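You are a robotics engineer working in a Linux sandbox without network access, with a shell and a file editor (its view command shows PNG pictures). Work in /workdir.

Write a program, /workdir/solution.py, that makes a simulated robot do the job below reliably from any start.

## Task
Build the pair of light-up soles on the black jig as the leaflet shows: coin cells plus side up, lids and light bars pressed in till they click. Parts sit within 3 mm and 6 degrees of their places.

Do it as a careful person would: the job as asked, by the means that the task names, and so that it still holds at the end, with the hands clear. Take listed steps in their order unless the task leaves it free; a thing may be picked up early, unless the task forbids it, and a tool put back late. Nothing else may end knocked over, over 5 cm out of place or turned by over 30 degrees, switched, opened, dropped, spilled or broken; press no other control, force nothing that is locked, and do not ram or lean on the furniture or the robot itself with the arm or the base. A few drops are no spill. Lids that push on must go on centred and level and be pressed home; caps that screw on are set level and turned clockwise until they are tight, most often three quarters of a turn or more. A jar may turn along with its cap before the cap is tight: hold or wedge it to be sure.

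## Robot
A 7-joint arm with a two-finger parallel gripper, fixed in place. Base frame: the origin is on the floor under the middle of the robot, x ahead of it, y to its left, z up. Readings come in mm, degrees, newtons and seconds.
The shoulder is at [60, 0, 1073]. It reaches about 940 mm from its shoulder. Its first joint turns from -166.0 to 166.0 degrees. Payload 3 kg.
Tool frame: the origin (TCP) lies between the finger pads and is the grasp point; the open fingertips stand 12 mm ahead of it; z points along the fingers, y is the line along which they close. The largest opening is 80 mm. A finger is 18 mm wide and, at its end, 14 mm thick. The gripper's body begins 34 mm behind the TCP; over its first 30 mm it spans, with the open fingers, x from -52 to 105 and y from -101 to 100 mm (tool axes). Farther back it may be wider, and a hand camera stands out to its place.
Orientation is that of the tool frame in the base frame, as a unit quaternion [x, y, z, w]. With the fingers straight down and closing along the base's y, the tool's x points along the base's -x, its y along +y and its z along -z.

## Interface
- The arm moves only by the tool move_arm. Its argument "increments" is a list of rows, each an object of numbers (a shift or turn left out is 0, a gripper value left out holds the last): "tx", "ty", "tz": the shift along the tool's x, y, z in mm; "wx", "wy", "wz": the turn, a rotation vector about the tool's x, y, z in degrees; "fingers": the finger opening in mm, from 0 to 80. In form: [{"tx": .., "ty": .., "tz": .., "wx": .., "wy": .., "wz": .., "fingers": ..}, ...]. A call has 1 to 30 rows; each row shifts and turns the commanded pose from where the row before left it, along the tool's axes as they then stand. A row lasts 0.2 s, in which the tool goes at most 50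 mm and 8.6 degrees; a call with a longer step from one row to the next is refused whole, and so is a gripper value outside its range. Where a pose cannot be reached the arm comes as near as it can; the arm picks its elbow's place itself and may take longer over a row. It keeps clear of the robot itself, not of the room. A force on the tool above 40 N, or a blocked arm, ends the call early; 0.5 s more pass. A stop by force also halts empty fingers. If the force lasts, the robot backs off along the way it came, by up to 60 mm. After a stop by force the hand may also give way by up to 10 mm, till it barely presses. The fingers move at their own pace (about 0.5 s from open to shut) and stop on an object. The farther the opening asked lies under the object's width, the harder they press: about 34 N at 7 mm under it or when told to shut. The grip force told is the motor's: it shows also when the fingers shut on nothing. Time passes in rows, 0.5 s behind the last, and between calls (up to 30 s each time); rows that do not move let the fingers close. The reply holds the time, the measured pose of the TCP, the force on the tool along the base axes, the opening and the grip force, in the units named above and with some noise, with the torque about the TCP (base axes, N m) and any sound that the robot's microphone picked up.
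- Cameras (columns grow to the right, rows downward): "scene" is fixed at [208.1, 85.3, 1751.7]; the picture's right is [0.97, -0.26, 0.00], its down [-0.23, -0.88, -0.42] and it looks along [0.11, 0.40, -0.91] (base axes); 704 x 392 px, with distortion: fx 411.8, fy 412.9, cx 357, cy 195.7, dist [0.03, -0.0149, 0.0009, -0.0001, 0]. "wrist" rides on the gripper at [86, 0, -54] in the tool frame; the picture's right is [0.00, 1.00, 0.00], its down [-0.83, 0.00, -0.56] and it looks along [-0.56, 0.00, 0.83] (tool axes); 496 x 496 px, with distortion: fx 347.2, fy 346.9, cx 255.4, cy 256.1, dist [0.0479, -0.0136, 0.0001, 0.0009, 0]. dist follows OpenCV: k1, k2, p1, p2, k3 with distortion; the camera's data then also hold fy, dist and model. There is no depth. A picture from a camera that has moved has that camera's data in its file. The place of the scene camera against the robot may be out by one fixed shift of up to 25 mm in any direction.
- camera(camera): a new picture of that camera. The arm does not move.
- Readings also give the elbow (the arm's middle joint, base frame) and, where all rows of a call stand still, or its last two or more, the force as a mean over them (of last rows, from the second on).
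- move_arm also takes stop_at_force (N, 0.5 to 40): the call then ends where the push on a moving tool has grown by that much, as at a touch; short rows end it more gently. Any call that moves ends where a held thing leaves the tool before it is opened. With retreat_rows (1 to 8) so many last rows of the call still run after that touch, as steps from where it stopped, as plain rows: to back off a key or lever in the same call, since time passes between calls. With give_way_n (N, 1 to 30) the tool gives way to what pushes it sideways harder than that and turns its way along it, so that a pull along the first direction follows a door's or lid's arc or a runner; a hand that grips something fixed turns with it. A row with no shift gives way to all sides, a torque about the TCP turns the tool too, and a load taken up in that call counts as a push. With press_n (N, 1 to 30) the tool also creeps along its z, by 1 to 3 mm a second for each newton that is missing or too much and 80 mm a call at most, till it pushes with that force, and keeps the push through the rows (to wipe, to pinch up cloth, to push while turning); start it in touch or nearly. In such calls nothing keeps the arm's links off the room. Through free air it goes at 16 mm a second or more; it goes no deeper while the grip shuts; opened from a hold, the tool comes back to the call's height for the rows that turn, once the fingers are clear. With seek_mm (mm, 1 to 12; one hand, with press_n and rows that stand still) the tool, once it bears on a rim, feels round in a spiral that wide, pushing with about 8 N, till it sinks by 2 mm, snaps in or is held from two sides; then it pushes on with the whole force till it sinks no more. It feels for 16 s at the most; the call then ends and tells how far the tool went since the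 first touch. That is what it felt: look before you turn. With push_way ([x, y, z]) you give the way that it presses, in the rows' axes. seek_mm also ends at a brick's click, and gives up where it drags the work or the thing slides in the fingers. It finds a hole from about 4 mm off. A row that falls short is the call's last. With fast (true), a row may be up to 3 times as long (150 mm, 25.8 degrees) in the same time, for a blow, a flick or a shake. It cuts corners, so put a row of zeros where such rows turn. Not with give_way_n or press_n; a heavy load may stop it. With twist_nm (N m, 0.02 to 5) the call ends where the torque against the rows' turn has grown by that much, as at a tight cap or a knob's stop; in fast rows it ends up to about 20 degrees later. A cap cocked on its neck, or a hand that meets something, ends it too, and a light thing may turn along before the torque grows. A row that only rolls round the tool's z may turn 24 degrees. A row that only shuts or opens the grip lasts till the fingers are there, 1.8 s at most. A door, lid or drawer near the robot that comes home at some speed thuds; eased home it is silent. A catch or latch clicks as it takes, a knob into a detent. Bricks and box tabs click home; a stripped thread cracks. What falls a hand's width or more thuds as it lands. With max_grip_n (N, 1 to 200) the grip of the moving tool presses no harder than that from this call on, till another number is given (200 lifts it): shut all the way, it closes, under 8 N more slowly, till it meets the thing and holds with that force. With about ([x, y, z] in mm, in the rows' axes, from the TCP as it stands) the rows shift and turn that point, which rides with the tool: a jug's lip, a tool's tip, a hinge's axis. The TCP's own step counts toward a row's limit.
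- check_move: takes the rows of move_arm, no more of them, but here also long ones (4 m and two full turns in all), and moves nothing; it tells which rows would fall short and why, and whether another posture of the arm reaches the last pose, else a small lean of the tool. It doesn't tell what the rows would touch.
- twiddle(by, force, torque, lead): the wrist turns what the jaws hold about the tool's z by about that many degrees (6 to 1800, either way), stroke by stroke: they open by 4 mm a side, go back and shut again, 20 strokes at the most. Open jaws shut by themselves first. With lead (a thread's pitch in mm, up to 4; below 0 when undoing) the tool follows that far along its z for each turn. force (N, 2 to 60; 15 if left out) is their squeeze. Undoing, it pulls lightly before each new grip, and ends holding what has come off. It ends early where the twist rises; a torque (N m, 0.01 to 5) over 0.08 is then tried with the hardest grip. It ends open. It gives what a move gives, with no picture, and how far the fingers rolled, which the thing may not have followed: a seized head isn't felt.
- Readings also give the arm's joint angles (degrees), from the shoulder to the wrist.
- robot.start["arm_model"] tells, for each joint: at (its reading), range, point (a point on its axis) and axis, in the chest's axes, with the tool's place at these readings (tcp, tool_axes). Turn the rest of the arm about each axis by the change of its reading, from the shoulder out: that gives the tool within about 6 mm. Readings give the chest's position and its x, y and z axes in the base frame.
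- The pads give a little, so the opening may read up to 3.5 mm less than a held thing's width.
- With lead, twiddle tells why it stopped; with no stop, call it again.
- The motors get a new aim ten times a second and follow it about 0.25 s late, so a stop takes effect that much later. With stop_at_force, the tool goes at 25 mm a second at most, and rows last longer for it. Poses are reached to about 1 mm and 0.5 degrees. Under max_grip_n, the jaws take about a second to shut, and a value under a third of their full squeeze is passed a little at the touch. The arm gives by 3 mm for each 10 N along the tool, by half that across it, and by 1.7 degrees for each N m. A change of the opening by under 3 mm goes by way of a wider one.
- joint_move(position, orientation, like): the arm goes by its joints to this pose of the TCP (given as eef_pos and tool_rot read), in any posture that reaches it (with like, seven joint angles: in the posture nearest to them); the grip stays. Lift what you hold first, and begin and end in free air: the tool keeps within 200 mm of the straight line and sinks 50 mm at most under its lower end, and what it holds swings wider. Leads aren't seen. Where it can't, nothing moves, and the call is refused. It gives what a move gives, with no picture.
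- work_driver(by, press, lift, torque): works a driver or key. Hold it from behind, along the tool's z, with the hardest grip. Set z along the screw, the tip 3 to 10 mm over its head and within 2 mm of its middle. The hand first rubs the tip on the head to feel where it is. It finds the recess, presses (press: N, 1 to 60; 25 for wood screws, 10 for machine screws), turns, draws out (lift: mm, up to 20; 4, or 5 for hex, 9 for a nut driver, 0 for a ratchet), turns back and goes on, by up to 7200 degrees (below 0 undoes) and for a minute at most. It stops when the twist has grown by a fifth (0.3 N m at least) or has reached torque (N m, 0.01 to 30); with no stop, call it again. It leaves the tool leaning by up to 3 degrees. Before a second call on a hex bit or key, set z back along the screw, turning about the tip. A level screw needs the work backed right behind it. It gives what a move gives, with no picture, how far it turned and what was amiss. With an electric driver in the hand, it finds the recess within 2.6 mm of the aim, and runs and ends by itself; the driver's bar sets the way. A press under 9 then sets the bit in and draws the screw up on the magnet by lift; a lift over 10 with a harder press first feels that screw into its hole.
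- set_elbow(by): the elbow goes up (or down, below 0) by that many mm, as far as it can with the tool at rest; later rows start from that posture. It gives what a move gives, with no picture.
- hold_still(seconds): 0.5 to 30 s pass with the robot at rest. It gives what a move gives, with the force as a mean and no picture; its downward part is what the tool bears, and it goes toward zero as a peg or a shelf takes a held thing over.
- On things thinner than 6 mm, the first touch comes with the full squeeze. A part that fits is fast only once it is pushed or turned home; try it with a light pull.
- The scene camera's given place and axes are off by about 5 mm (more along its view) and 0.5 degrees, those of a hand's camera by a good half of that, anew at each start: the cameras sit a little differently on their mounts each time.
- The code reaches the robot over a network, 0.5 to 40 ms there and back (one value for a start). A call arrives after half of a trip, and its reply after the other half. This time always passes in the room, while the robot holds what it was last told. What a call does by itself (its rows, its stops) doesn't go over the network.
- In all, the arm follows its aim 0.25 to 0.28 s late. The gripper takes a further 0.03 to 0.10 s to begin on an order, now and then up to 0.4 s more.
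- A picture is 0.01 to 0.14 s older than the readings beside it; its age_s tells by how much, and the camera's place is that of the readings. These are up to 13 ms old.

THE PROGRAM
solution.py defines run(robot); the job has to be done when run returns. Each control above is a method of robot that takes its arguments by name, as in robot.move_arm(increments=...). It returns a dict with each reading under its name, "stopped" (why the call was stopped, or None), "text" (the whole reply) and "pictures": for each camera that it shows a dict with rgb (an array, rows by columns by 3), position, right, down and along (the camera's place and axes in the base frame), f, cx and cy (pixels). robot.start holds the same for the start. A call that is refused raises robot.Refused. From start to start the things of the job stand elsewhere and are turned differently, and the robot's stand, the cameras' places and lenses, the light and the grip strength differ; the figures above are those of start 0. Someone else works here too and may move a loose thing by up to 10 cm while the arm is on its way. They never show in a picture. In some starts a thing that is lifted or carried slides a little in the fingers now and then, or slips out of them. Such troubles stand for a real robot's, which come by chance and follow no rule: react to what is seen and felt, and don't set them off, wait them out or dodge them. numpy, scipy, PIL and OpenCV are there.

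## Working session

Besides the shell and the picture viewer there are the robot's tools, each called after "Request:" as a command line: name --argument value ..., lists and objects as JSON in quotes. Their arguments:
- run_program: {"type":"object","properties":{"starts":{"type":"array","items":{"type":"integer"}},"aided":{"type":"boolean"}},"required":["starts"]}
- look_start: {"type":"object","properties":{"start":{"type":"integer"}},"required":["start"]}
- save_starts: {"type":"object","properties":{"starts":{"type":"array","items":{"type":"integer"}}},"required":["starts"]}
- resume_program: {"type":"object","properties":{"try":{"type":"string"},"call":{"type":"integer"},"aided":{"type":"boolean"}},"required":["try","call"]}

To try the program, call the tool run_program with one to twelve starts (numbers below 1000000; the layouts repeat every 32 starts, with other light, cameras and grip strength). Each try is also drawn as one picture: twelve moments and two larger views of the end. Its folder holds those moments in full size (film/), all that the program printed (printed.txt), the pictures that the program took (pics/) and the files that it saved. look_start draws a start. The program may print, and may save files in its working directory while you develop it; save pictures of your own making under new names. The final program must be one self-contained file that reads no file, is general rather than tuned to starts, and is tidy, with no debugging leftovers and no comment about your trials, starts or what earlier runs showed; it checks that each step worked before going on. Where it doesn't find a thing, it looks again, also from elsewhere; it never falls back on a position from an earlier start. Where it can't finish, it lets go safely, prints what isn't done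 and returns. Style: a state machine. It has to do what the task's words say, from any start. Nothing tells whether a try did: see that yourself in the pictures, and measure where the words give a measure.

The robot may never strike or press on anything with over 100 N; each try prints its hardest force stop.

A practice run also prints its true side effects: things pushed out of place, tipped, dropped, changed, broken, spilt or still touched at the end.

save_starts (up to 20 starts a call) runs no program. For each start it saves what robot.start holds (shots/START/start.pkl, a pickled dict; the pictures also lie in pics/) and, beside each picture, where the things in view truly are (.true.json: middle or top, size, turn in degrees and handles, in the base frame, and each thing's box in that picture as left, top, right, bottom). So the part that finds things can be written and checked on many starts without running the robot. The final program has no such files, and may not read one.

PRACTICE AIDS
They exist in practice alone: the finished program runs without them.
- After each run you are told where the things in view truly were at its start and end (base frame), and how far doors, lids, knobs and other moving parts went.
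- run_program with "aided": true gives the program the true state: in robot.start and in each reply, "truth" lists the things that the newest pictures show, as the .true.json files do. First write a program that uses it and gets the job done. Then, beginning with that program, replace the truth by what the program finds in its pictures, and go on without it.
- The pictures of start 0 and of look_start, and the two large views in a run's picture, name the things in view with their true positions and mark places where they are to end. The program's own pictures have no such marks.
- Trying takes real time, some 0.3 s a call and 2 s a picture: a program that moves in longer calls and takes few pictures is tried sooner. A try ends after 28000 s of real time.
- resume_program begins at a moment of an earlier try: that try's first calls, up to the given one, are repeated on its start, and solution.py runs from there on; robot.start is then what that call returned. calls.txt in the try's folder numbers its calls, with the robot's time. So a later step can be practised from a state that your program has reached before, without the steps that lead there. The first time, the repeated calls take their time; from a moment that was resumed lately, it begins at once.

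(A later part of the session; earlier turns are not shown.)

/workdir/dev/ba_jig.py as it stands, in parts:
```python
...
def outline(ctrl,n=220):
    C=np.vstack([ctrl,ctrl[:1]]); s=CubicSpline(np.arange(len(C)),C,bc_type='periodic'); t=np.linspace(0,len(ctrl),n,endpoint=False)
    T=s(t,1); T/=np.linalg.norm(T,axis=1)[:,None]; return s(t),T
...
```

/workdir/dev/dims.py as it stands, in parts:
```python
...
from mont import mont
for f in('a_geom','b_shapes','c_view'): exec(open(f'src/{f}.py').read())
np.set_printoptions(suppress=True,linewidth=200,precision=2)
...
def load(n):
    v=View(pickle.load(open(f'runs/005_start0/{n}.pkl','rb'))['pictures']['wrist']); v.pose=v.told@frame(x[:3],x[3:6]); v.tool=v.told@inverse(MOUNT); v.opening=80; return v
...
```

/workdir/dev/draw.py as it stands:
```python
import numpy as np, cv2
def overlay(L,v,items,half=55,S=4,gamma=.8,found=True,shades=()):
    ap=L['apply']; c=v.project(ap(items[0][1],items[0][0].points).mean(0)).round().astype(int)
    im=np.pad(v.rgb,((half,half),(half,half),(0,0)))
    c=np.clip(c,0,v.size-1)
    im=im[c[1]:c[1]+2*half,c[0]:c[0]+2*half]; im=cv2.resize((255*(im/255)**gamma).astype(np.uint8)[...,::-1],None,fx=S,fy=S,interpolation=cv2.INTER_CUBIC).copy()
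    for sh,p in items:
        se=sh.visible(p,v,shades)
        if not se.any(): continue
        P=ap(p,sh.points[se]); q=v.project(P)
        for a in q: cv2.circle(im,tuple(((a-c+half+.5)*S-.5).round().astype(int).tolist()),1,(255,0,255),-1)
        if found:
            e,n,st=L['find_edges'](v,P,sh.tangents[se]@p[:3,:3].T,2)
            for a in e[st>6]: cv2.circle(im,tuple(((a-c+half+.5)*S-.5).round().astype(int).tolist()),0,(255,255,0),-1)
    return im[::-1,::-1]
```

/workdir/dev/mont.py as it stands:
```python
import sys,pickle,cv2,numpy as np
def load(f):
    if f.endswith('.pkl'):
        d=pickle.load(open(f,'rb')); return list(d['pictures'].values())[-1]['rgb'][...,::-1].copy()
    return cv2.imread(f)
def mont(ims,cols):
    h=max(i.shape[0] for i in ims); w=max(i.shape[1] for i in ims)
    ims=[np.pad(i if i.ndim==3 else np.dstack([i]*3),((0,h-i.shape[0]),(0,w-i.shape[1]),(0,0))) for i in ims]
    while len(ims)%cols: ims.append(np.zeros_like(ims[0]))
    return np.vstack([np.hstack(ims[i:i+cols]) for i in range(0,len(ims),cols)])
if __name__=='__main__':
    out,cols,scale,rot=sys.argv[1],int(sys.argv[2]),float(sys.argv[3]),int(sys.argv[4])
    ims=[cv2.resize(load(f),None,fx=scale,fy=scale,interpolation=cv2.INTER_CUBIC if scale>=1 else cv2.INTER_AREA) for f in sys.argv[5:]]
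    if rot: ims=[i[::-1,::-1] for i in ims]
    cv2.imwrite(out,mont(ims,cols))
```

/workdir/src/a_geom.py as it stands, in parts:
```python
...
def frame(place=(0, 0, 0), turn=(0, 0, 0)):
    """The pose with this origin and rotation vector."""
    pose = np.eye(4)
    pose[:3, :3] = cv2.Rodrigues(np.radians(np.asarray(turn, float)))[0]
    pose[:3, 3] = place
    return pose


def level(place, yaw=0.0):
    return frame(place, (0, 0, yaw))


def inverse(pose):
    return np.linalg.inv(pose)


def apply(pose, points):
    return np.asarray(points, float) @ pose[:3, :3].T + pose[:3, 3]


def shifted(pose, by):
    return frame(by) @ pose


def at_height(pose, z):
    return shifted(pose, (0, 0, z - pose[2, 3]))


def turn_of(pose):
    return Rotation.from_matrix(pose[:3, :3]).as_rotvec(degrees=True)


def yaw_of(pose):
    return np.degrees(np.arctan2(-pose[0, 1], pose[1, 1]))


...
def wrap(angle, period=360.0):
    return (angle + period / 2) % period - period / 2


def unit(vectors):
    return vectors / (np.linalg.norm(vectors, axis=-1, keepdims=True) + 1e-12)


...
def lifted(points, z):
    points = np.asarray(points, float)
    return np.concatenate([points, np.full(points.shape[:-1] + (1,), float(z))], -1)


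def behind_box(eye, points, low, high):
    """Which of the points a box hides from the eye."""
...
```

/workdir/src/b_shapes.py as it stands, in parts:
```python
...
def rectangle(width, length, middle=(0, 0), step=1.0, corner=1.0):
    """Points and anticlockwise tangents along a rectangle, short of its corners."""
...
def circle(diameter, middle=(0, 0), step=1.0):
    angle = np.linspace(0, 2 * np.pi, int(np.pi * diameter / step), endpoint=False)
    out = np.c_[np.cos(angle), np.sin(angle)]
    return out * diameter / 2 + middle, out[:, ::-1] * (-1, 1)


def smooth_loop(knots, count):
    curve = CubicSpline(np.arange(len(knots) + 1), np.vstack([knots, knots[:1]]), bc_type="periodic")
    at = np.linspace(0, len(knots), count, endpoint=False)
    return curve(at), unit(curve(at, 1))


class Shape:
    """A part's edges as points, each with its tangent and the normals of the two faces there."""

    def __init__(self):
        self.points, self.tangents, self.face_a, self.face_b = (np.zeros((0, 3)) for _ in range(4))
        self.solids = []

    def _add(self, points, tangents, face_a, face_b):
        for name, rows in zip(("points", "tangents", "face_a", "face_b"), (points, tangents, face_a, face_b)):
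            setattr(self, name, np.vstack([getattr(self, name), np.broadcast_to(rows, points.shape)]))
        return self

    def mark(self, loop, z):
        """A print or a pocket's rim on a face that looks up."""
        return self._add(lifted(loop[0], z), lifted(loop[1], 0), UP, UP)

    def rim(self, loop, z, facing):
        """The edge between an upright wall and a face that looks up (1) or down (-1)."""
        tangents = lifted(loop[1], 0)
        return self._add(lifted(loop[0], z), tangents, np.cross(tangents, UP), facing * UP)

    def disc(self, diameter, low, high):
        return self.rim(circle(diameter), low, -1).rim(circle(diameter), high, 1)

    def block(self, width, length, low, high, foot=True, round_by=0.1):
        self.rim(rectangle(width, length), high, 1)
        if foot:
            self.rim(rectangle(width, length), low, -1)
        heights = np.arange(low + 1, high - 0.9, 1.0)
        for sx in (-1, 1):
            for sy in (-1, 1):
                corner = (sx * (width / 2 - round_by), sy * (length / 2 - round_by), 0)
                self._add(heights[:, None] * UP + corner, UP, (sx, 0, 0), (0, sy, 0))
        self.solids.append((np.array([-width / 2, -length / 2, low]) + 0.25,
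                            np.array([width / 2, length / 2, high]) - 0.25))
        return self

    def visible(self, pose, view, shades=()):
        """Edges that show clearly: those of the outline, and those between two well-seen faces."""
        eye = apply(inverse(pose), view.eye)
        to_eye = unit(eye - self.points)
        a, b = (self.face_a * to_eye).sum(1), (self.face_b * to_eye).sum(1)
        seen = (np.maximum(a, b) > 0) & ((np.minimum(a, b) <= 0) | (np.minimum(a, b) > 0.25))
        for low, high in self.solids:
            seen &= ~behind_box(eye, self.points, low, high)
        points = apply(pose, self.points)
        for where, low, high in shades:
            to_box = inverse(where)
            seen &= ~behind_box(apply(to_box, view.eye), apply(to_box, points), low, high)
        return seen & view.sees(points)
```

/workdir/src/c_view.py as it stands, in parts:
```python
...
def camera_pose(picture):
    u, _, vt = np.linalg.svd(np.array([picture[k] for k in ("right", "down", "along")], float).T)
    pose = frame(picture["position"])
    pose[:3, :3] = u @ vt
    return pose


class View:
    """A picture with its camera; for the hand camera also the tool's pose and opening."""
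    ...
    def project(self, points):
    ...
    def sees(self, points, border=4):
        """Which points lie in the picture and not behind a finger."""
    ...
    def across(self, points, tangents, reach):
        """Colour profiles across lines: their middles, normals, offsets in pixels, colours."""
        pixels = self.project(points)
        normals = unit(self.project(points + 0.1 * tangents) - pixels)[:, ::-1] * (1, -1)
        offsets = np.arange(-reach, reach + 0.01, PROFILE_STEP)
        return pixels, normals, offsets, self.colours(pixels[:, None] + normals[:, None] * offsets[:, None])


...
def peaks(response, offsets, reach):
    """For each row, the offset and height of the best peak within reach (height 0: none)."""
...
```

View /workdir/pics/a.png

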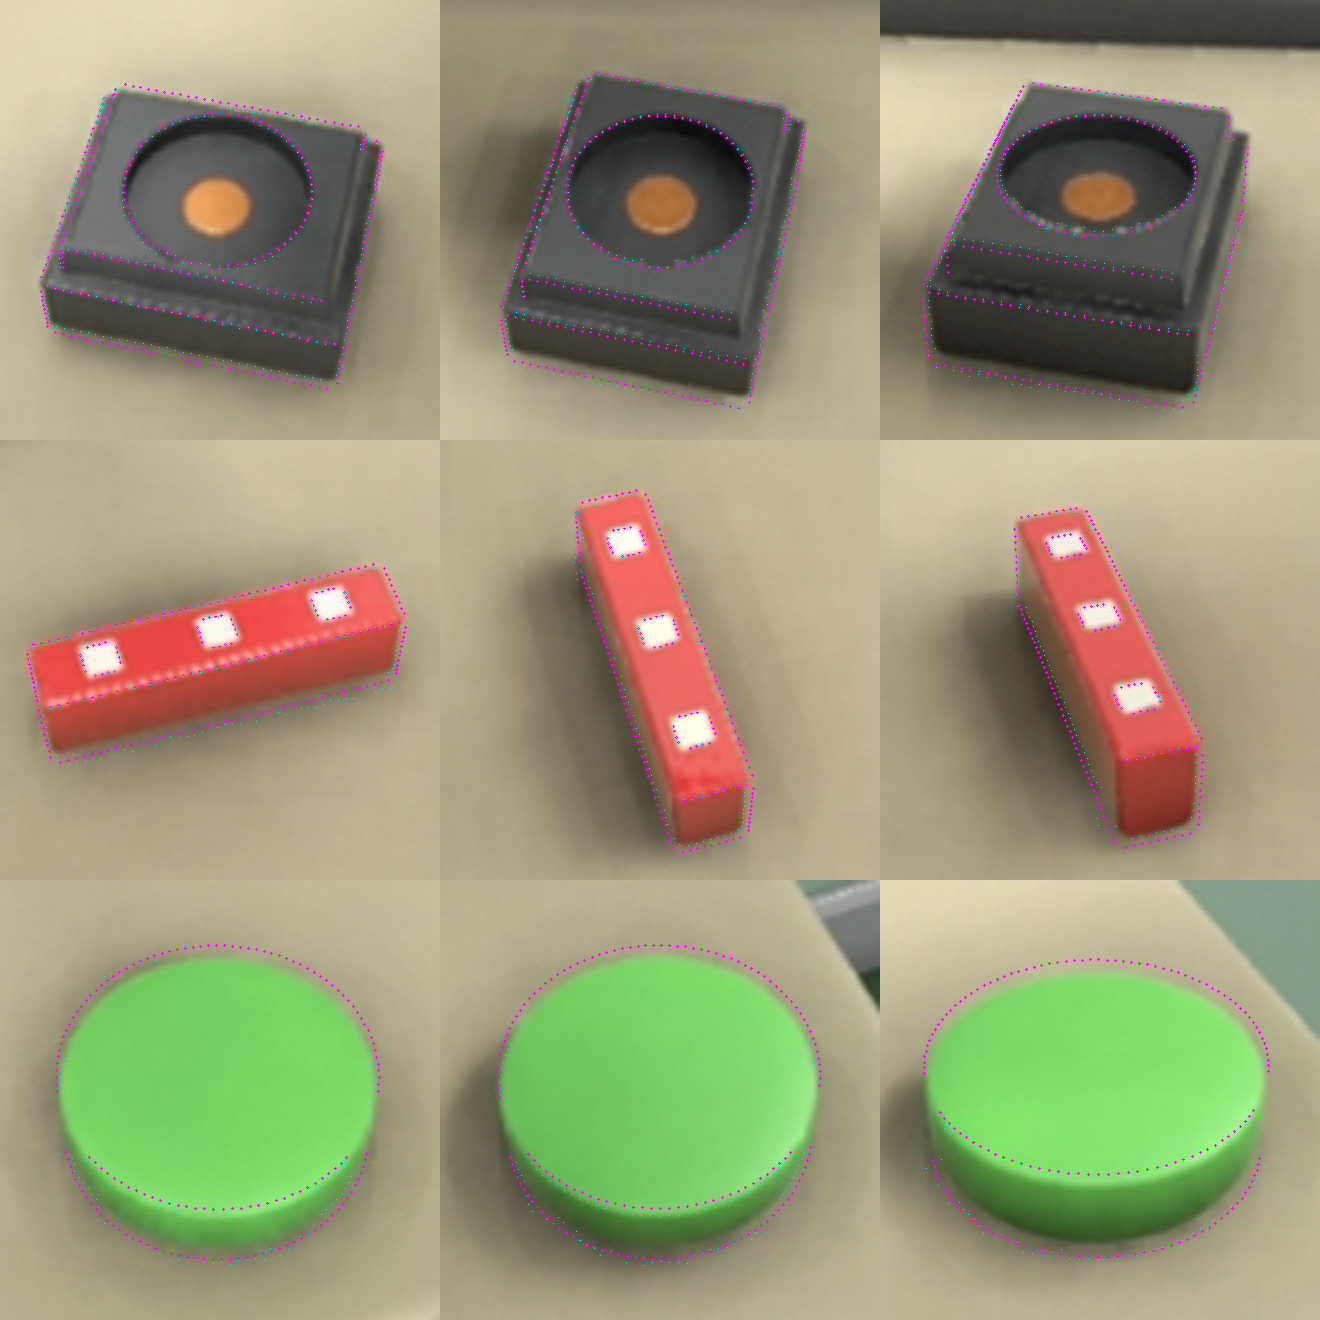

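```bash
cd /workdir
python3 - <<'EOF'
import json,numpy as np
for i in range(32):
    T={}
    for c in('scene','wrist'):
        for t in json.load(open(f'shots/{i}/pics/000_{c}.true.json'))['things']: T[(t['name'],*t['centre'])]=t
    P=[t for t in T.values() if t['name'] in('battery case','coin cell','forefoot pad','light bar','battery lid') or 'trainer' in t['name']]
    o=[]
    for t in P:
        r=np.hypot(t['centre'][0]-60,t['centre'][1]); az=np.degrees(np.arctan2(t['centre'][1],t['centre'][0]-60))
        if r>775: o.append((t['name'].split()[-1],int(r),int((t['yaw']+90-az+90)%180-90)))
    if o: print(i,o)
EOF
```

```text
0 [('pad', 829, 58)]
1 [('sole', 789, -34), ('cell', 808, -36), ('cell', 808, 20)]
2 [('sole', 787, -19), ('cell', 844, -4), ('cell', 779, 7)]
3 [('sole', 787, -24), ('cell', 793, -52)]
4 [('pad', 815, 53)]
5 [('cell', 799, -58), ('bar', 799, -3)]
7 [('cell', 844, -40)]
8 [('bar', 789, -8)]
10 [('cell', 824, -12), ('pad', 797, -62)]
11 [('bar', 844, 19)]
12 [('pad', 796, -21), ('bar', 838, -18)]
13 [('cell', 808, -36), ('bar', 817, -50)]
14 [('cell', 800, -39)]
16 [('cell', 786, -43)]
18 [('cell', 810, 38)]
19 [('pad', 860, 70)]
21 [('cell', 821, -44)]
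22 [('pad', 822, -39)]
23 [('sole', 791, -29), ('cell', 853, -59), ('pad', 805, 4), ('cell', 797, 3)]
26 [('cell', 782, -38)]
28 [('cell', 825, -24)]
31 [('cell', 781, -29)]
```

```bash
cd /workdir; python3 - <<'EOF'
import pickle,numpy as np
from scipy.optimize import least_squares
from scipy.spatial import cKDTree
for f in('a_geom','b_shapes'): exec(open(f'src/{f}.py').read())
x,C=pickle.load(open('dev/jig_ba.pkl','rb')); C=C-(51.4,3.65)
import textwrap
print(textwrap.fill(', '.join(f'({a:.2f},_{b:.2f})' for a,b in C),100,initial_indent='    ',subsequent_indent='    ').replace('_',' '))
EOF
cat > src/d_jig.py <<'EOF'
# ---------------------------------------------------------------- the jig and the hand camera's mount


def plan_view(view, pose, half, scale):
    """A level square about a pose, seen from above (rows along y), and where it is in sight."""
    steps = np.arange(-half, half + 0.01, scale)
    points = apply(pose, lifted(np.stack(np.meshgrid(steps, steps), -1), 0))
    return view.colours(view.project(points)), view.sees(points, 1)


def jig_drawing(half, scale, yaw=0.0):
    """How bright the empty jig and the table round it look from above."""
    count = len(np.arange(-half, half + 0.01, scale))
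    sheet = np.full((4 * count, 4 * count), 160, np.uint8)

    def dots(points):
        turned = apply(level((half, half, 0), yaw), lifted(points, 0))[:, :2]
        return [np.round(turned * 4 / scale + 1.5).astype(np.int32)]

    cv2.fillPoly(sheet, dots(rectangle(JIG_SIDE, JIG_SIDE)[0]), 70)
    for line, width in [(OUTLINES[0][:120], 1.3), (OUTLINES[0][120:], 1.3)] + JIG_PRINT:
        cv2.polylines(sheet, dots(line), False, 220, max(1, round(width * 4 / scale)))
    return cv2.resize(sheet, (count, count), interpolation=cv2.INTER_AREA).astype(np.float32)


def fine_detail(image):
    return cv2.GaussianBlur(image, None, 1.0) - cv2.GaussianBlur(image, None, 3.0)


def find_jig(view, height):
    """The jig's rough pose in a picture and how well its print matches there (0 to 1)."""
    half, scale = 1000, 6.0
    colours, seen = plan_view(view, level((0, 0, height)), half, scale)
    grey = np.minimum(colours.mean(-1), 180)
    grey = np.where(seen, grey, 115).astype(np.float32)
    turns = np.arange(0, 90, 5)
    scores = np.array([cv2.matchTemplate(grey, jig_drawing(150, scale, yaw), cv2.TM_CCOEFF_NORMED)
                       for yaw in turns])
    best_score = scores.max(0) * seen[25:-25, 25:-25]
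    print_ = fine_detail(jig_drawing(100, 2.0))
    best = (0.0, None)
    for _ in range(4):
        row, column = np.unravel_index(best_score.argmax(), best_score.shape)
        cv2.circle(best_score, (int(column), int(row)), 9, 0, -1)
        place = (column * scale + 150 - half, row * scale + 150 - half, height)
        for yaw in turns[scores[:, row, column].argmax()] + np.add.outer((0, 90, 180, 270), (-6, -3, 0, 3, 6)).ravel():
            near = fine_detail(plan_view(view, level(place, yaw), 136, 2.0)[0].mean(-1))
            _, score, _, at = cv2.minMaxLoc(cv2.matchTemplate(near, print_, cv2.TM_CCOEFF_NORMED))
            if score > best[0]:
                best = (score, level(place, yaw) @ level((2 * at[0] - 36, 2 * at[1] - 36, 0)))
    return best[1], best[0]


def find_lines(view, jig, reach):
    """The printed outlines in a picture: their points in the jig's frame, pixels and normals."""
    local = lifted(OUTLINES[0], 0)
    points = apply(jig, local)
    pixels, normals, offsets, profile = view.across(points, lifted(OUTLINES[1], 0) @ jig[:3, :3].T, reach + 4)
    ridge = -gaussian_filter1d(profile.mean(2), 1 / PROFILE_STEP, axis=1, order=2, mode="nearest")
    offset, strength = peaks(ridge / PROFILE_STEP ** 2, offsets, reach)
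    found = view.sees(points, 8) & (strength > max(4, 0.4 * np.median(strength)))
    return local[found], (pixels + normals * offset[:, None])[found], normals[found]


def calibrate(views, jig):
    """From pictures of the empty jig: its pose, the camera's error on its mount, and the misfit (px)."""
    slack = np.r_[5, 5, 5, 1, 1, 1, 50, 50, 50, 20, np.tile([0.15] * 3 + [0.04] * 3, len(views))]
    values = np.zeros(len(slack))

    def set_up(x):
        x = x * slack
        for view, own in zip(views, x[10:].reshape(-1, 6) + x[:6]):
            view.pose = view.told @ frame(own[:3], own[3:])
        return jig @ level(x[6:9], x[9])

    def misses(x, lines):
        pose = set_up(x)
        return np.hstack([((view.project(apply(pose, local)) - pixels) * normals).sum(1)
                          for view, (local, pixels, normals) in zip(views, lines)])

    def cost(x, lines, scale):
        miss = misses(x, lines)
        return np.r_[np.sign(miss) * 0.5 * np.sqrt(np.log1p((miss / scale) ** 2)), x]

    for reach in (14, 7, 3, 2):
        pose = set_up(values)
        lines = [find_lines(view, pose, reach) for view in views]
        values = least_squares(cost, values, args=(lines, reach / 5), max_nfev=8).x
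    miss = abs(misses(values, lines))
    misfit = np.median(miss) if len(miss) > 80 * len(views) else np.inf
    return set_up(values), frame(*(values * slack)[:6].reshape(2, 3)), misfit


EOF
```

```text
    (-1.90, -88.94), (6.60, -88.13), (14.46, -85.23), (20.83, -79.31), (25.14, -70.66),
    (27.18, -59.29), (27.41, -45.64), (27.39, -31.57), (27.95, -17.86), (29.96, -4.20),
    (32.50, 9.65), (34.83, 23.51), (35.53, 36.54), (34.15, 48.65), (30.94, 60.42), (25.65, 71.72),
    (17.48, 81.38), (6.80, 87.01), (-4.13, 88.95), (-14.22, 87.39), (-23.06, 81.64),
    (-29.67, 72.14), (-33.45, 60.61), (-35.19, 48.53), (-35.33, 36.49), (-33.55, 23.68),
    (-30.52, 9.88), (-27.84, -4.03), (-26.74, -17.83), (-26.89, -31.57), (-27.41, -45.67),
    (-27.43, -59.24), (-25.85, -70.39), (-22.20, -78.62), (-16.80, -84.30), (-9.93, -87.46)
```

```bash
cd /workdir; python3 - <<'EOF'
s=open('src/b_shapes.py').read()
s=s[:s.index('class Shape:')]+'''class Shape:
    """A part's edges as points, each with its tangent and the normals of the two faces there."""

    def __init__(self):
        self.points, self.tangents, self.face_a, self.face_b = (np.zeros((0, 3)) for _ in range(4))
        self.crisp = np.zeros(0, bool)
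        self.solids = []

    def _add(self, points, tangents, face_a, face_b, crisp):
        for name, rows in zip(("points", "tangents", "face_a", "face_b"), (points, tangents, face_a, face_b)):
            setattr(self, name, np.vstack([getattr(self, name), np.broadcast_to(rows, points.shape)]))
        self.crisp = np.r_[self.crisp, np.full(len(points), crisp)]
        return self

    def mark(self, loop, z):
        """A print or a pocket's rim on a face that looks up."""
        return self._add(lifted(loop[0], z), lifted(loop[1], 0), UP, UP, True)

    def loft(self, loop_at, profile, crisp=()):
        """A body with this profile of (inset, height), from its foot up.

        The rims whose numbers are in crisp also show inside the body's outline.
        """
        steps = np.vstack([(-1, 0), unit(np.diff(np.array(profile, float), axis=0)), (1, 0)])
        for number, (inset, z) in enumerate(profile):
            points, tangents = loop_at(inset)
            out = np.cross(lifted(tangents, 0), UP)
            below, above = (out * rise + UP * run for run, rise in steps[number:number + 2])
            self._add(lifted(points, z), lifted(tangents, 0), below, above, number in crisp)
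        return self

    def disc(self, diameter, profile, crisp=()):
        return self.loft(lambda inset: circle(diameter - 2 * inset), profile, crisp)

    def block(self, width, length, profile, crisp=(), blunt=0.1):
        self.loft(lambda inset: rectangle(width - 2 * inset, length - 2 * inset), profile, crisp)
        full = [z for inset, z in profile if inset == 0]
        heights = np.arange(min(full) + 0.7, max(full) - 0.6, 1.0)
        for sx in (-1, 1):
            for sy in (-1, 1):
                corner = (sx * (width / 2 - blunt), sy * (length / 2 - blunt), 0)
                self._add(heights[:, None] * UP + corner, UP, (sx, 0, 0), (0, sy, 0), False)
        self.solids.append((np.array([-width / 2, -length / 2, min(full)]) + 0.25,
                            np.array([width / 2, length / 2, max(full)]) - 0.25))
        return self

    def visible(self, pose, view, shades=()):
        """Edges that show clearly: those of the outline, and crisp ones between two well-seen faces."""
        eye = apply(inverse(pose), view.eye)
        to_eye = unit(eye - self.points)
        a, b = (self.face_a * to_eye).sum(1), (self.face_b * to_eye).sum(1)
        seen = (np.maximum(a, b) > 0) & ((np.minimum(a, b) <= 0) | (self.crisp & (np.minimum(a, b) > 0.25)))
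        for low, high in self.solids:
            seen &= ~behind_box(eye, self.points, low, high)
            seen &= self.crisp | ~behind_box(eye, self.points - 60 * to_eye, low, high)
        points = apply(pose, self.points)
        for where, low, high in shades:
            to_box = inverse(where)
            seen &= ~behind_box(apply(to_box, view.eye), apply(to_box, points), low, high)
        return seen & view.sees(points)


'''
open('src/b_shapes.py','w').write(s)
EOF
cat > src/b_zkit.py <<'EOF'
# ---------------------------------------------------------------- the kit
# A part's frame lies in the middle of its foot, y along its length (a sole's toe is ahead).
# The jig's frame lies in the middle of its top face.

JIG_SIDE, JIG_THICK = 222.0, 10.0
SOLE_SEAT = 51.4
RIGHT_OUTLINE = np.array([
    (-1.90, -88.94), (6.60, -88.13), (14.46, -85.23), (20.83, -79.31), (25.14, -70.66),
    (27.18, -59.29), (27.41, -45.64), (27.39, -31.57), (27.95, -17.86), (29.96, -4.20),
    (32.50, 9.65), (34.83, 23.51), (35.53, 36.54), (34.15, 48.65), (30.94, 60.42), (25.65, 71.72),
    (17.48, 81.38), (6.80, 87.01), (-4.13, 88.95), (-14.22, 87.39), (-23.06, 81.64),
    (-29.67, 72.14), (-33.45, 60.61), (-35.19, 48.53), (-35.33, 36.49), (-33.55, 23.68),
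    (-30.52, 9.88), (-27.84, -4.03), (-26.74, -17.83), (-26.89, -31.57), (-27.41, -45.67),
    (-27.43, -59.24), (-25.85, -70.39), (-22.20, -78.62), (-16.80, -84.30), (-9.93, -87.46)])


def sole_outline(side, count=120):
    """side: -1 for the left sole, 1 for the right one."""
    return smooth_loop((RIGHT_OUTLINE * (side, 1))[::side], count)


OUTLINES = (np.vstack([sole_outline(side)[0] + (side * SOLE_SEAT, 0) for side in (-1, 1)]),
            np.vstack([sole_outline(side)[1] for side in (-1, 1)]))
# Strokes of the letters L and R and of the caption, with their widths.
JIG_PRINT = [([(-58, 10), (-58, -11), (-43, -11)], 5),
             ([(42, -11), (42, 10), (57, 9), (57, 1), (50, -1), (59, -11)], 5),
             ([(-41, -104), (41, -104)], 4)]


EOF
cat > dev/lib.py <<'EOF'
import glob,pickle,sys,json,os,time
sys.path.insert(0,'/workdir/dev')
from mont import mont
from draw import overlay as _ov
for _f in sorted(glob.glob('/workdir/src/*.py')): exec(compile(open(_f).read(),_f,'exec'))
np.set_printoptions(suppress=True,linewidth=200,precision=2)
_G=globals()
def overlay(*a,**k): return _ov(_G,*a,**k)
def truth(i):
    T={}
    for c in('scene','wrist'):
        for t in json.load(open(f'/workdir/shots/{i%32}/pics/000_{c}.true.json'))['things']: T[(t['name'],*t['centre'])]=t
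    return list(T.values())
EOF
cat > dev/t_jig.py <<'EOF'
from lib import *
J={};P=[]
for i in range(32):
    d=pickle.load(open(f'shots/{i}/start.pkl','rb')); o=[]; t=time.time()
    for c in('scene','wrist'):
        v=View(d['pictures'][c]); p,s=find_jig(v,750); o.append((s,p))
    print(i,*[f'{s:.2f} {p[0,3]:.0f},{p[1,3]:.0f},{yaw_of(p):.0f}' if p is not None else None for s,p in o],f'{time.time()-t:.1f}s',sep=' | ')
    s,p=max(o,key=lambda a:a[0])
    if s>.4:
        J[i]=p
        P+=[apply(inverse(p),t['centre'])[:2] for t in truth(i) if 'block' not in t['name'] and 'leaf' not in t['name']]
P=np.array(P); print(P.min(0),P.max(0))
EOF
python3 dev/t_jig.py
```

```text
0 | 0.82 375,444,-45 | 0.82 379,452,-45 | 0.6s
1 | 0.80 467,566,-45 | 0.83 483,558,-45 | 0.6s
2 | 0.85 416,611,-45 | 0.17 530,167,138 | 0.6s
3 | 0.85 459,591,-45 | 0.47 448,597,-45 | 0.7s
4 | 0.84 656,108,-89 | 0.72 646,102,-89 | 0.6s
5 | 0.81 626,212,-89 | 0.16 477,-315,6 | 0.7s
6 | 0.83 422,476,-45 | 0.82 415,494,-45 | 0.7s
7 | 0.86 378,495,-45 | 0.89 376,524,-45 | 0.7s
8 | 0.17 680,171,-48 | 0.21 439,422,137 | 0.7s
9 | 0.87 464,458,-45 | 0.82 450,454,-45 | 0.7s
10 | 0.82 443,542,-45 | 0.72 457,526,-45 | 0.7s
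11 | 0.82 452,539,-45 | 0.84 453,523,-45 | 0.7s
12 | 0.64 556,295,-45 | 0.41 560,278,-45 | 0.7s
13 | 0.85 344,554,-45 | 0.75 345,564,-45 | 0.7s
14 | 0.16 577,228,-51 | 0.86 306,525,-45 | 0.7s
15 | 0.85 488,536,-45 | 0.15 803,60,-123 | 0.7s
16 | 0.85 326,575,-45 | 0.86 344,563,-45 | 0.7s
17 | 0.86 407,485,-45 | 0.80 412,488,-45 | 0.7s
18 | 0.85 551,359,-45 | 0.80 558,352,-45 | 0.7s
19 | 0.85 462,459,-45 | 0.77 441,456,-45 | 0.7s
20 | 0.81 383,464,-45 | 0.85 378,454,-45 | 0.6s
21 | 0.81 312,535,-45 | 0.17 530,171,-51 | 0.8s
22 | 0.88 404,494,-45 | 0.17 616,115,138 | 0.7s
23 | 0.77 315,643,-45 | 0.19 493,204,141 | 0.7s
24 | 0.86 462,469,-45 | 0.17 603,29,141 | 0.7s
25 | 0.86 456,540,-45 | 0.86 447,522,-45 | 0.7s
26 | 0.78 704,122,-89 | 0.79 686,106,-89 | 0.6s
27 | 0.77 422,503,-45 | 0.18 563,63,141 | 0.6s
28 | 0.85 369,613,-45 | 0.18 556,190,141 | 0.6s
29 | 0.88 308,515,-45 | 0.76 306,528,-45 | 0.6s
30 | 0.82 453,445,-45 | 0.17 582,11,138 | 0.6s
31 | 0.85 312,517,-45 | 0.14 254,57,-120 | 0.6s
[-376.18 -234.16] [310.66 236.42]
```

```bash
cd /workdir; cat > src/e_arm.py <<'EOF'
# ---------------------------------------------------------------- the arm

FINGERTIP = 12.0
TWIST_RANGE = (-100.0, 208.0)


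def hand_pose(place, heading, pitch=0.0):
    """Fingers down, the camera looking toward heading; pitch swings the fingers that way."""
    return level(place, heading) @ frame(turn=(0, 180 - pitch, 0))


class Blocked(Exception):
    """A move through free air was stopped."""


class Arm:
    """Moves and pictures. Each move starts from the measured pose, so errors don't add up."""

    def __init__(self, robot):
        self.robot = robot
        self.reading = robot.start
        self.sounds = []
        model = robot.start["arm_model"]
        joints = np.array(model["point"], float)
        self.shoulder = np.array(robot.start["chest position"]) + joints[1]
        self.span = np.linalg.norm(joints[3] - joints[1]) + np.linalg.norm(joints[5] - joints[3])
        wrist = (joints[5] - model["tcp"]) @ self.tool[:3, :3]
        self.wrist_aside, self.wrist_back = np.hypot(*wrist[:2]), -wrist[2]
        self.pairs = [(self.tool, camera_pose(robot.start["pictures"]["wrist"]))]
        self.mount_error = np.eye(4)
        self.learn_mount()

    @property
    def tool(self):
        return frame(self.reading["eef_pos"], Rotation.from_quat(self.reading["tool_rot"]).as_rotvec(degrees=True))

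    @property
    def opening(self):
        return self.reading["opening"]

    @property
    def force(self):
        return np.array(self.reading["contact_force"], float)

    def learn_mount(self):
        """Splits the camera's told poses into a place on the tool and a fixed shift of the readings."""
        rows = np.vstack([np.c_[tool[:3, :3], np.eye(3)] for tool, _ in self.pairs] + [0.4 * np.eye(6)[3:]])
        sides = np.hstack([told[:3, 3] - tool[:3, 3] for tool, told in self.pairs] + [np.zeros(3)])
        place, self.reading_shift = np.linalg.lstsq(rows, sides, rcond=None)[0].reshape(2, 3)
        turns = Rotation.from_matrix([tool[:3, :3].T @ told[:3, :3] for tool, told in self.pairs])
        self.mount = frame(place, turns.mean().as_rotvec(degrees=True))

    def correct(self, view):
        told = shifted(view.told, -self.reading_shift)
        view.pose, view.tool = told @ self.mount_error, told @ inverse(self.mount)
        return view

    def look(self):
        view = View(self.robot.camera(camera="wrist")["pictures"]["wrist"], opening=self.opening)
        self.pairs.append((self.tool, view.told))
        return self.correct(view)

    def overview(self):
        return View(self.robot.camera(camera="scene")["pictures"]["scene"])

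    def bearing(self, place):
        return np.degrees(np.arctan2(place[1] - self.shoulder[1], place[0] - self.shoulder[0]))

    def twist(self, pose):
        """The hand's heading against the arm's, in the turn that the wrist can take."""
        middle = np.mean(TWIST_RANGE)
        return wrap(yaw_of(pose) - self.bearing(pose[:3, 3]) - middle) + middle

    def wrist(self, pose):
        axis = pose[:3, 2]
        back = pose[:3, 3] - self.wrist_back * axis
        inward = self.shoulder - back
        return back + self.wrist_aside * unit(inward - axis * (inward @ axis))

    def reaches(self, pose, spare=11.0):
        return (np.linalg.norm(self.wrist(pose) - self.shoulder) < self.span - spare
                and TWIST_RANGE[0] < self.twist(pose) < TWIST_RANGE[1])

    def view_pose(self, target, heading, slant, distance):
        """The tool's pose from which the camera faces a target, slant degrees off the vertical."""
        along = self.mount[:3, 2]
        pose = hand_pose((0, 0, 0), heading, slant + np.degrees(np.arctan2(along[0], along[2])))
        return shifted(pose, target - apply(pose, self.mount[:3, 3] + distance * along))

    def arc(self, start, end, step=45.0):
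        """Poses from start to end that swing round the shoulder and keep the wrist in its range."""
        ends = np.array([(self.bearing(p[:3, 3]), np.hypot(*(p[:2, 3] - self.shoulder[:2])), p[2, 3], self.twist(p))
                         for p in (start, end)])
        leans = [level((0, 0, 0), -yaw_of(p)) @ shifted(p, -p[:3, 3]) for p in (start, end)]
        lean = turn_of(inverse(leans[0]) @ leans[1])
        swing, out, up, twist = ends[1] - ends[0]
        length = np.linalg.norm([np.radians(swing) * ends[:, 1].max(), out, up])
        count = int(max(length / step, (abs(swing + twist) + np.linalg.norm(lean)) / 8.2)) + 1
        poses = []
        for share in np.linspace(0, 1, count + 1)[1:]:
            bearing, radius, z, twist = ends[0] + share * (ends[1] - ends[0])
            poses.append(level((*self.shoulder[:2], z), bearing) @ level((radius, 0, 0), twist)
                         @ leans[0] @ frame(turn=share * lean))
        return poses

    @staticmethod
    def line(start, end, step=45.0):
        way, turn = end[:3, 3] - start[:3, 3], turn_of(inverse(start) @ end)
        count = int(max(np.linalg.norm(way) / step, np.linalg.norm(turn) / 8.2)) + 1
        return [shifted(start, share * way) @ frame(turn=share * turn) for share in np.linspace(0, 1, count + 1)[1:]]

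    def send(self, rows, **options):
        """Runs rows; returns why they were stopped, or None."""
        for first in range(0, len(rows), 30):
            self.reading = self.robot.move_arm(increments=rows[first:first + 30], **options)
            self.sounds += [line for line in self.reading["text"].lower().splitlines() if "sound" in line]
            if self.reading["stopped"]:
                break
        return self.reading["stopped"]

    def follow(self, poses, start=None, fingers=None, rest=0, **options):
        rows, last = [], self.tool if start is None else start
        for pose in poses:
            step = inverse(last) @ pose
            rows.append(dict(zip(("tx", "ty", "tz", "wx", "wy", "wz"), map(float, [*step[:3, 3], *turn_of(step)]))))
            last = pose
        if fingers is not None:
            rows[0]["fingers"] = float(fingers)
        return self.send(rows + [{"tz": 0.0}] * rest, **options)

    def move(self, pose, step=45.0, start=None, **options):
        start = self.tool if start is None else start
        return self.follow(self.line(start, pose, step), start, **options)

    def settle(self, pose, within=0.3):
        """Takes out what is left between the tool and a pose that it was sent to."""
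        for _ in range(3):
            left = inverse(self.tool) @ pose
            if np.linalg.norm(left[:3, 3]) < within and np.linalg.norm(turn_of(left)) < within:
                break
            self.move(pose, rest=1)

    def grip(self, opening, **options):
        self.send([{"fingers": float(opening)}, {"tz": 0.0}], **options)


EOF
cat > dev/rec.py <<'EOF'
import pickle as _pk
class Rec:
    """dev wrapper: logs calls and saves pictures"""
    def __init__(s, r):
        s.r = r; s.start = r.start; s.Refused = r.Refused; s.n = 0; s.log = open('log.txt', 'w'); s.all = open('replies.pk', 'wb')
        _pk.dump((0, 'start', {}, r.start), s.all)
    def __getattr__(s, k):
        def f(**kw):
            out = getattr(s.r, k)(**kw); s.n += 1
            _pk.dump((s.n, k, kw, out), s.all); s.all.flush()
            if k != 'camera':
                t = ' | '.join(l for l in out['text'].splitlines() if not l.startswith(('chest', 'elbow', 'joints allow')))
                print(s.n, k, len(kw.get('increments', [])), {a: b for a, b in kw.items() if a != 'increments'}, t, file=s.log, flush=True)
            else: print(s.n, 'camera', kw['camera'], file=s.log, flush=True)
            return out
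        return f
EOF
cat >> dev/lib.py <<'EOF'
def rundir(r): return r if os.path.isdir(str(r)) else glob.glob(f'/workdir/runs/{int(r):03d}_*')[0]
def replies(r):
    out={}
    with open(rundir(r)+'/replies.pk','rb') as f:
        while True:
            try: n,k,kw,o=pickle.load(f)
            except Exception: break
            out[n]=(k,kw,o)
    return out
EOF
cat > dev/x_survey.py <<'EOF'
def prep(robot):
    arm = Arm(robot)
    arm.move(at_height(arm.tool, 1090))
    found = [find_jig(View(p), 750) for p in robot.start['pictures'].values()]
    jig, s = max(found, key=lambda a: a[1])
    if s < .4:
        t = arm.tool; arm.follow(arm.arc(t, level(arm.shoulder, -55) @ level(-arm.shoulder) @ t)); jig, s = find_jig(arm.overview(), 750)
    def shot(target, rel, slant, dist):
        while True:
            p = arm.view_pose(target, arm.bearing(target) + rel, slant, dist)
            if arm.reaches(p, 20) or slant > 60: break
            slant += 3
        arm.follow(arm.arc(arm.tool, p), rest=1); return arm.look()
    v = shot(jig[:3, 3], 0, 25, 400); jig, s = find_jig(v, 750); c = jig[:3, 3]
    vs = [v] + [shot(c, *a) for a in [(0,10,250),(-85,34,220),(-40,50,190),(0,40,170),(45,50,190),(90,34,220),(160,30,240)]]
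    arm.learn_mount()
    jig, arm.mount_error, mis = calibrate(vs, shifted(jig, arm.reading_shift)); jig = shifted(jig, -arm.reading_shift)
    print('jig', jig[:3, 3].round(2), round(yaw_of(jig), 2), 'err', arm.mount_error[:3, 3].round(2), turn_of(arm.mount_error).round(2), 'mis', round(mis, 3), 'mount', arm.mount[:3, 3].round(2), arm.reading_shift.round(2))
    _pk.dump((jig, arm.mount, arm.mount_error, arm.reading_shift), open('cal.pk', 'wb'))
    return arm, jig, shot
EOF
cat > dev/x1.py <<'EOF'
def run(robot):
    robot = Rec(robot); arm, jig, shot = prep(robot)
    shot(apply(jig, (0, 130, 0)), 0, 30, 430)
    for x, y in [(-300, 130), (-300, -140), (0, -160), (260, -140), (260, 130)]:
        shot(apply(jig, (x, y, 0)), 0, 15, 390)
    arm.overview()
    t = apply(jig, (0, 200, 70)); arm.follow(arm.arc(arm.tool, arm.view_pose(t, yaw_of(jig) + 90, 50, 330)), rest=1); arm.look()
    p = hand_pose(apply(jig, (0, -40, FINGERTIP + 6)), yaw_of(jig) + 90)
    arm.follow(arm.arc(arm.tool, shifted(p, (0, 0, 40))), fingers=0); arm.move(p); arm.look()
    arm.move(shifted(p, (0, 0, -10)), step=0.7, stop_at_force=2.0); print('touch', (arm.tool[2, 3] - jig[2, 3]).round(2), arm.force, (arm.look().tool[2,3]-jig[2,3]).round(2))
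    arm.move(shifted(p, (0, 0, 60)))
EOF
cat src/*.py dev/rec.py dev/x_survey.py dev/x1.py > solution.py
```

```text
(no output)
```

Request:
run_program --starts '[0,8,12]'

```text
start 0: the program ran to its end; ended at 47 s after 38 calls; force stops 0; side effects: none; picture: runs/006_start0/film.png
truly, at the start (base frame, mm): left trainer sole middle [246.0, 597.0, 751.0], turned -44.0 degrees; battery case middle [362.0, 218.0, 748.0], turned 87.0 degrees; coin cell middle [158.0, 631.0, 759.0], turned -20.0 degrees; forefoot pad middle [235.0, 811.0, 746.0], turned -134.0 degrees; right trainer sole middle [506.0, 325.0, 751.0], turned -50.0 degrees; battery case middle [317.0, 288.0, 748.0], turned 125.0 degrees; coin cell middle [606.0, 299.0, 759.0], turned -59.0 degrees; forefoot pad middle [540.0, 193.0, 746.0], turned -95.0 degrees; light bar middle [112.0, 562.0, 746.0], turned -144.0 degrees; light bar middle [125.0, 483.0, 746.0], turned 100.0 degrees; battery lid middle [26.0, 531.0, 744.0], turned -19.0 degrees; light bar middle [431.0, 185.0, 746.0], turned -47.0 degrees; light bar middle [312.0, 190.0, 746.0], turned -167.0 degrees; battery lid middle [426.0, 119.0, 744.0], turned -143.0 degrees; small top block middle [-28.0, 603.0, 757.0], turned -42.0 degrees; medium top block middle [-82.0, 660.0, 758.0], turned -47.0 degrees
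truly, at the end (base frame, mm): left trainer sole middle [246.0, 597.0, 751.0], turned -44.0 degrees; battery case middle [362.0, 218.0, 748.0], turned 87.0 degrees; coin cell middle [158.0, 631.0, 759.0], turned -20.0 degrees; forefoot pad middle [235.0, 811.0, 746.0], turned -134.0 degrees; right trainer sole middle [506.0, 325.0, 751.0], turned -50.0 degrees; battery case middle [317.0, 288.0, 748.0], turned 125.0 degrees; coin cell middle [606.0, 299.0, 759.0], turned -59.0 degrees; forefoot pad middle [540.0, 193.0, 746.0], turned -95.0 degrees; light bar middle [112.0, 562.0, 746.0], turned -144.0 degrees; light bar middle [125.0, 483.0, 746.0], turned 100.0 degrees; battery lid middle [26.0, 531.0, 744.0], turned -19.0 degrees; light bar middle [431.0, 185.0, 746.0], turned -47.0 degrees; battery lid middle [426.0, 119.0, 744.0], turned -143.0 degrees; parts board middle [158.0, 631.0, 748.0], turned -20.0 degrees; light-up sole leaflet middle [610.0, 581.0, 873.0], turned -48.0 degrees; parts board middle [606.0, 299.0, 748.0], turned -59.0 degrees
jig [378.98 456.52 750.54] -45.0 err [-0.15 -1.79 -4.  ] [-0.06  0.42  0.01] mis 0.074 mount [ 8.627e+01 -1.000e-02 -5.407e+01] [0.35 0.87 0.21]
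touch 11.66 [-0.5 -0.1  0.9] 12.05

start 8: the program ran to its end; ended at 53 s after 40 calls; force stops 0; side effects: none; picture: runs/006_start8/film.png
truly, at the start (base frame, mm): left trainer sole middle [262.0, 602.0, 751.0], turned -41.0 degrees; battery case middle [176.0, 455.0, 748.0], turned -82.0 degrees; coin cell middle [141.0, 629.0, 759.0], turned -28.0 degrees; forefoot pad middle [34.0, 527.0, 746.0], turned -64.0 degrees; right trainer sole middle [508.0, 316.0, 751.0], turned -42.0 degrees; battery case middle [323.0, 283.0, 748.0], turned 11.0 degrees; coin cell middle [556.0, 242.0, 759.0], turned -66.0 degrees; forefoot pad middle [446.0, 178.0, 746.0], turned -107.0 degrees; light bar middle [221.0, 343.0, 746.0], turned 63.0 degrees; light bar middle [290.0, 755.0, 746.0], turned -25.0 degrees; battery lid middle [112.0, 480.0, 744.0], turned 35.0 degrees; light bar middle [299.0, 231.0, 746.0], turned -99.0 degrees; light bar middle [633.0, 336.0, 746.0], turned -87.0 degrees; battery lid middle [454.0, 98.0, 744.0], turned -116.0 degrees; parts board middle [556.0, 242.0, 748.0], turned -66.0 degrees; light-up sole leaflet middle [569.0, 665.0, 873.0], turned -49.0 degrees
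truly, at the end (base frame, mm): left trainer sole middle [262.0, 602.0, 751.0], turned -41.0 degrees; coin cell middle [141.0, 629.0, 759.0], turned -28.0 degrees; forefoot pad middle [34.0, 527.0, 746.0], turned -64.0 degrees; right trainer sole middle [508.0, 316.0, 751.0], turned -42.0 degrees; coin cell middle [556.0, 242.0, 759.0], turned -66.0 degrees; forefoot pad middle [446.0, 178.0, 746.0], turned -107.0 degrees; light bar middle [290.0, 755.0, 746.0], turned -25.0 degrees; battery lid middle [112.0, 480.0, 744.0], turned 35.0 degrees; light bar middle [633.0, 336.0, 746.0], turned -87.0 degrees; battery lid middle [454.0, 98.0, 744.0], turned -116.0 degrees; parts board middle [556.0, 242.0, 748.0], turned -66.0 degrees; parts board middle [141.0, 629.0, 748.0], turned -28.0 degrees; light-up sole leaflet middle [569.0, 665.0, 873.0], turned -49.0 degrees; large top block middle [42.0, 673.0, 759.0], turned -43.0 degrees; medium heel part middle [134.0, 763.0, 770.0], turned -42.0 degrees; small top block middle [-28.0, 603.0, 757.0], turned -42.0 degrees
jig [378.94 456.56 750.44] -44.99 err [-1.06 -1.86 -8.85] [ 0.24 -0.05 -0.16] mis 0.069 mount [ 8.574e+01 -3.000e-02 -5.349e+01] [0.19 0.86 0.1 ]
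touch 11.96 [0.5 0.2 0.2] 11.98

start 12: the program ran to its end; ended at 47 s after 38 calls; force stops 0; side effects: none; picture: runs/006_start12/film.png
truly, at the start (base frame, mm): left trainer sole middle [444.0, 416.0, 751.0], turned -42.0 degrees; coin cell middle [335.0, 502.0, 759.0], turned -72.0 degrees; forefoot pad middle [508.0, 659.0, 746.0], turned -56.0 degrees; right trainer sole middle [728.0, 208.0, 751.0], turned -45.0 degrees; battery case middle [482.0, 83.0, 748.0], turned -6.0 degrees; coin cell middle [781.0, 115.0, 759.0], turned -62.0 degrees; forefoot pad middle [612.0, -64.0, 746.0], turned -135.0 degrees; battery lid middle [364.0, 302.0, 744.0], turned 126.0 degrees; light bar middle [859.0, 253.0, 746.0], turned -91.0 degrees; light bar middle [606.0, 106.0, 746.0], turned 111.0 degrees; battery lid middle [577.0, 39.0, 744.0], turned -73.0 degrees; parts board middle [781.0, 115.0, 748.0], turned -62.0 degrees
truly, at the end (base frame, mm): left trainer sole middle [444.0, 416.0, 751.0], turned -42.0 degrees; coin cell middle [335.0, 502.0, 759.0], turned -72.0 degrees; forefoot pad middle [508.0, 659.0, 746.0], turned -56.0 degrees; right trainer sole middle [728.0, 208.0, 751.0], turned -45.0 degrees; battery case middle [482.0, 83.0, 748.0], turned -6.0 degrees; coin cell middle [781.0, 115.0, 759.0], turned -62.0 degrees; forefoot pad middle [612.0, -64.0, 746.0], turned -135.0 degrees; light bar middle [859.0, 253.0, 746.0], turned -91.0 degrees; light bar middle [606.0, 106.0, 746.0], turned 111.0 degrees; battery lid middle [577.0, 39.0, 744.0], turned -73.0 degrees; parts board middle [781.0, 115.0, 748.0], turned -62.0 degrees; parts board middle [335.0, 502.0, 748.0], turned -72.0 degrees; light-up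 sole leaflet middle [734.0, 519.0, 873.0], turned -39.0 degrees; large top block middle [219.0, 496.0, 759.0], turned -43.0 degrees; medium heel part middle [311.0, 587.0, 770.0], turned -42.0 degrees
jig [555.56 279.86 750.29] -45.08 err [2.78 0.33 0.64] [ 0.09  0.05 -0.53] mis 0.07 mount [ 8.637e+01 -3.000e-02 -5.373e+01] [ 0.18 -0.91  0.64]
touch 12.01 [-0.6  0.1  0.9] 12.07
```

```bash
cd /workdir; tail -n 5 runs/*_start12/log.txt; df -h . | tail -1; du -sh runs/*_start12
```

```text
34 move_arm 1 {} t: 43.3 | eef_pos: [525.1, 252.4, 769.5] | tool_rot: [-0.382, 0.924, 0.0, -0.003] | contact_force: [-0.4, -0.3, 0.3] | moment: [-0.01, 0.0, 0.01] | opening: 0.1 | finger_force: 33.9 | joint angles: [0.0, 33.5, 24.9, 127.7, -32.9, 25.3, 6.7]
35 camera wrist
36 move_arm 17 {'stop_at_force': 2.0} t: 45.5 | eef_pos: [528.3, 251.7, 762.3] | tool_rot: [-0.381, 0.925, 0.0, -0.002] | contact_force: [-0.6, 0.1, 0.9] | moment: [0.01, -0.02, -0.01] | opening: 0.1 | finger_force: 34.3 | joint angles: [0.5, 34.7, 24.1, 126.8, -33.5, 24.9, 6.9] | stopped in row 8: the force on the tool changed by as much as was asked; the commanded pose now lies on the row's line, as far along as the tool got
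37 camera wrist
38 move_arm 2 {} t: 46.5 | eef_pos: [526.2, 252.5, 828.3] | tool_rot: [-0.382, 0.924, 0.0, 0.001] | contact_force: [0.3, 0.1, 0.2] | moment: [0.03, -0.03, -0.02] | opening: 0.1 | finger_force: 33.5 | joint angles: [-4.9, 25.2, 31.2, 130.2, -25.9, 30.3, 1.7]
/dev/vda        252G  1.6G   80G   2% /
25M	runs/006_start12
```

```bash
cd /workdir
cat > dev/x2.py <<'EOF'
def run(robot):
    robot = Rec(robot); arm, jig, shot = prep(robot)
    p = hand_pose(apply(jig, (0, 0, 60)), yaw_of(jig) + 97)
    def rep(tag):
        v = arm.look(); x = np.zeros(6); base = v.pose
        for reach in (4, 2):
            l, px, n = find_lines(v, jig, reach)
            def f(x):
                v.pose = v.tool @ frame(x[:3], x[3:]) @ inverse(v.tool) @ base
                return np.r_[((v.project(apply(jig, l)) - px) * n).sum(1), x[3:] * 10]
            x = least_squares(f, x, loss='cauchy', f_scale=.5).x
        e = inverse(p) @ arm.tool; c = inverse(p) @ v.tool; t = c @ frame(x[:3], x[3:])
        print(tag.ljust(6), 'eef', e[:3, 3].round(2), 'cam', c[:3, 3].round(2), 'img', t[:3, 3].round(2), turn_of(t).round(2), arm.reading['joint angles'][:3], file=out, flush=True)
    out = open('steps.txt', 'w'); np.set_printoptions(suppress=True, sign=' ', floatmode='fixed', precision=2)
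    arm.follow(arm.arc(arm.tool, shifted(p, (0, 0, 40)))); arm.move(p); rep('move')
    for i in range(3): arm.send([{'tz': 0.}]); rep('still')
    arm.move(p); rep('fix'); arm.move(p); rep('fix')
    for k in ('tx', 'ty'):
        for d in (.2, .2, .2, .2, -.2, -.2, -.2, -.2): arm.send([{k: d}]); rep(f'{k}{d}')
    for d in (5, 5, 5, -5, -5, 5): arm.send([{'tz': d / 5}] * 5); rep(f'tz{d}')
EOF
cat src/*.py dev/rec.py dev/x_survey.py dev/x2.py > solution.py
```

```text
(no output)
```

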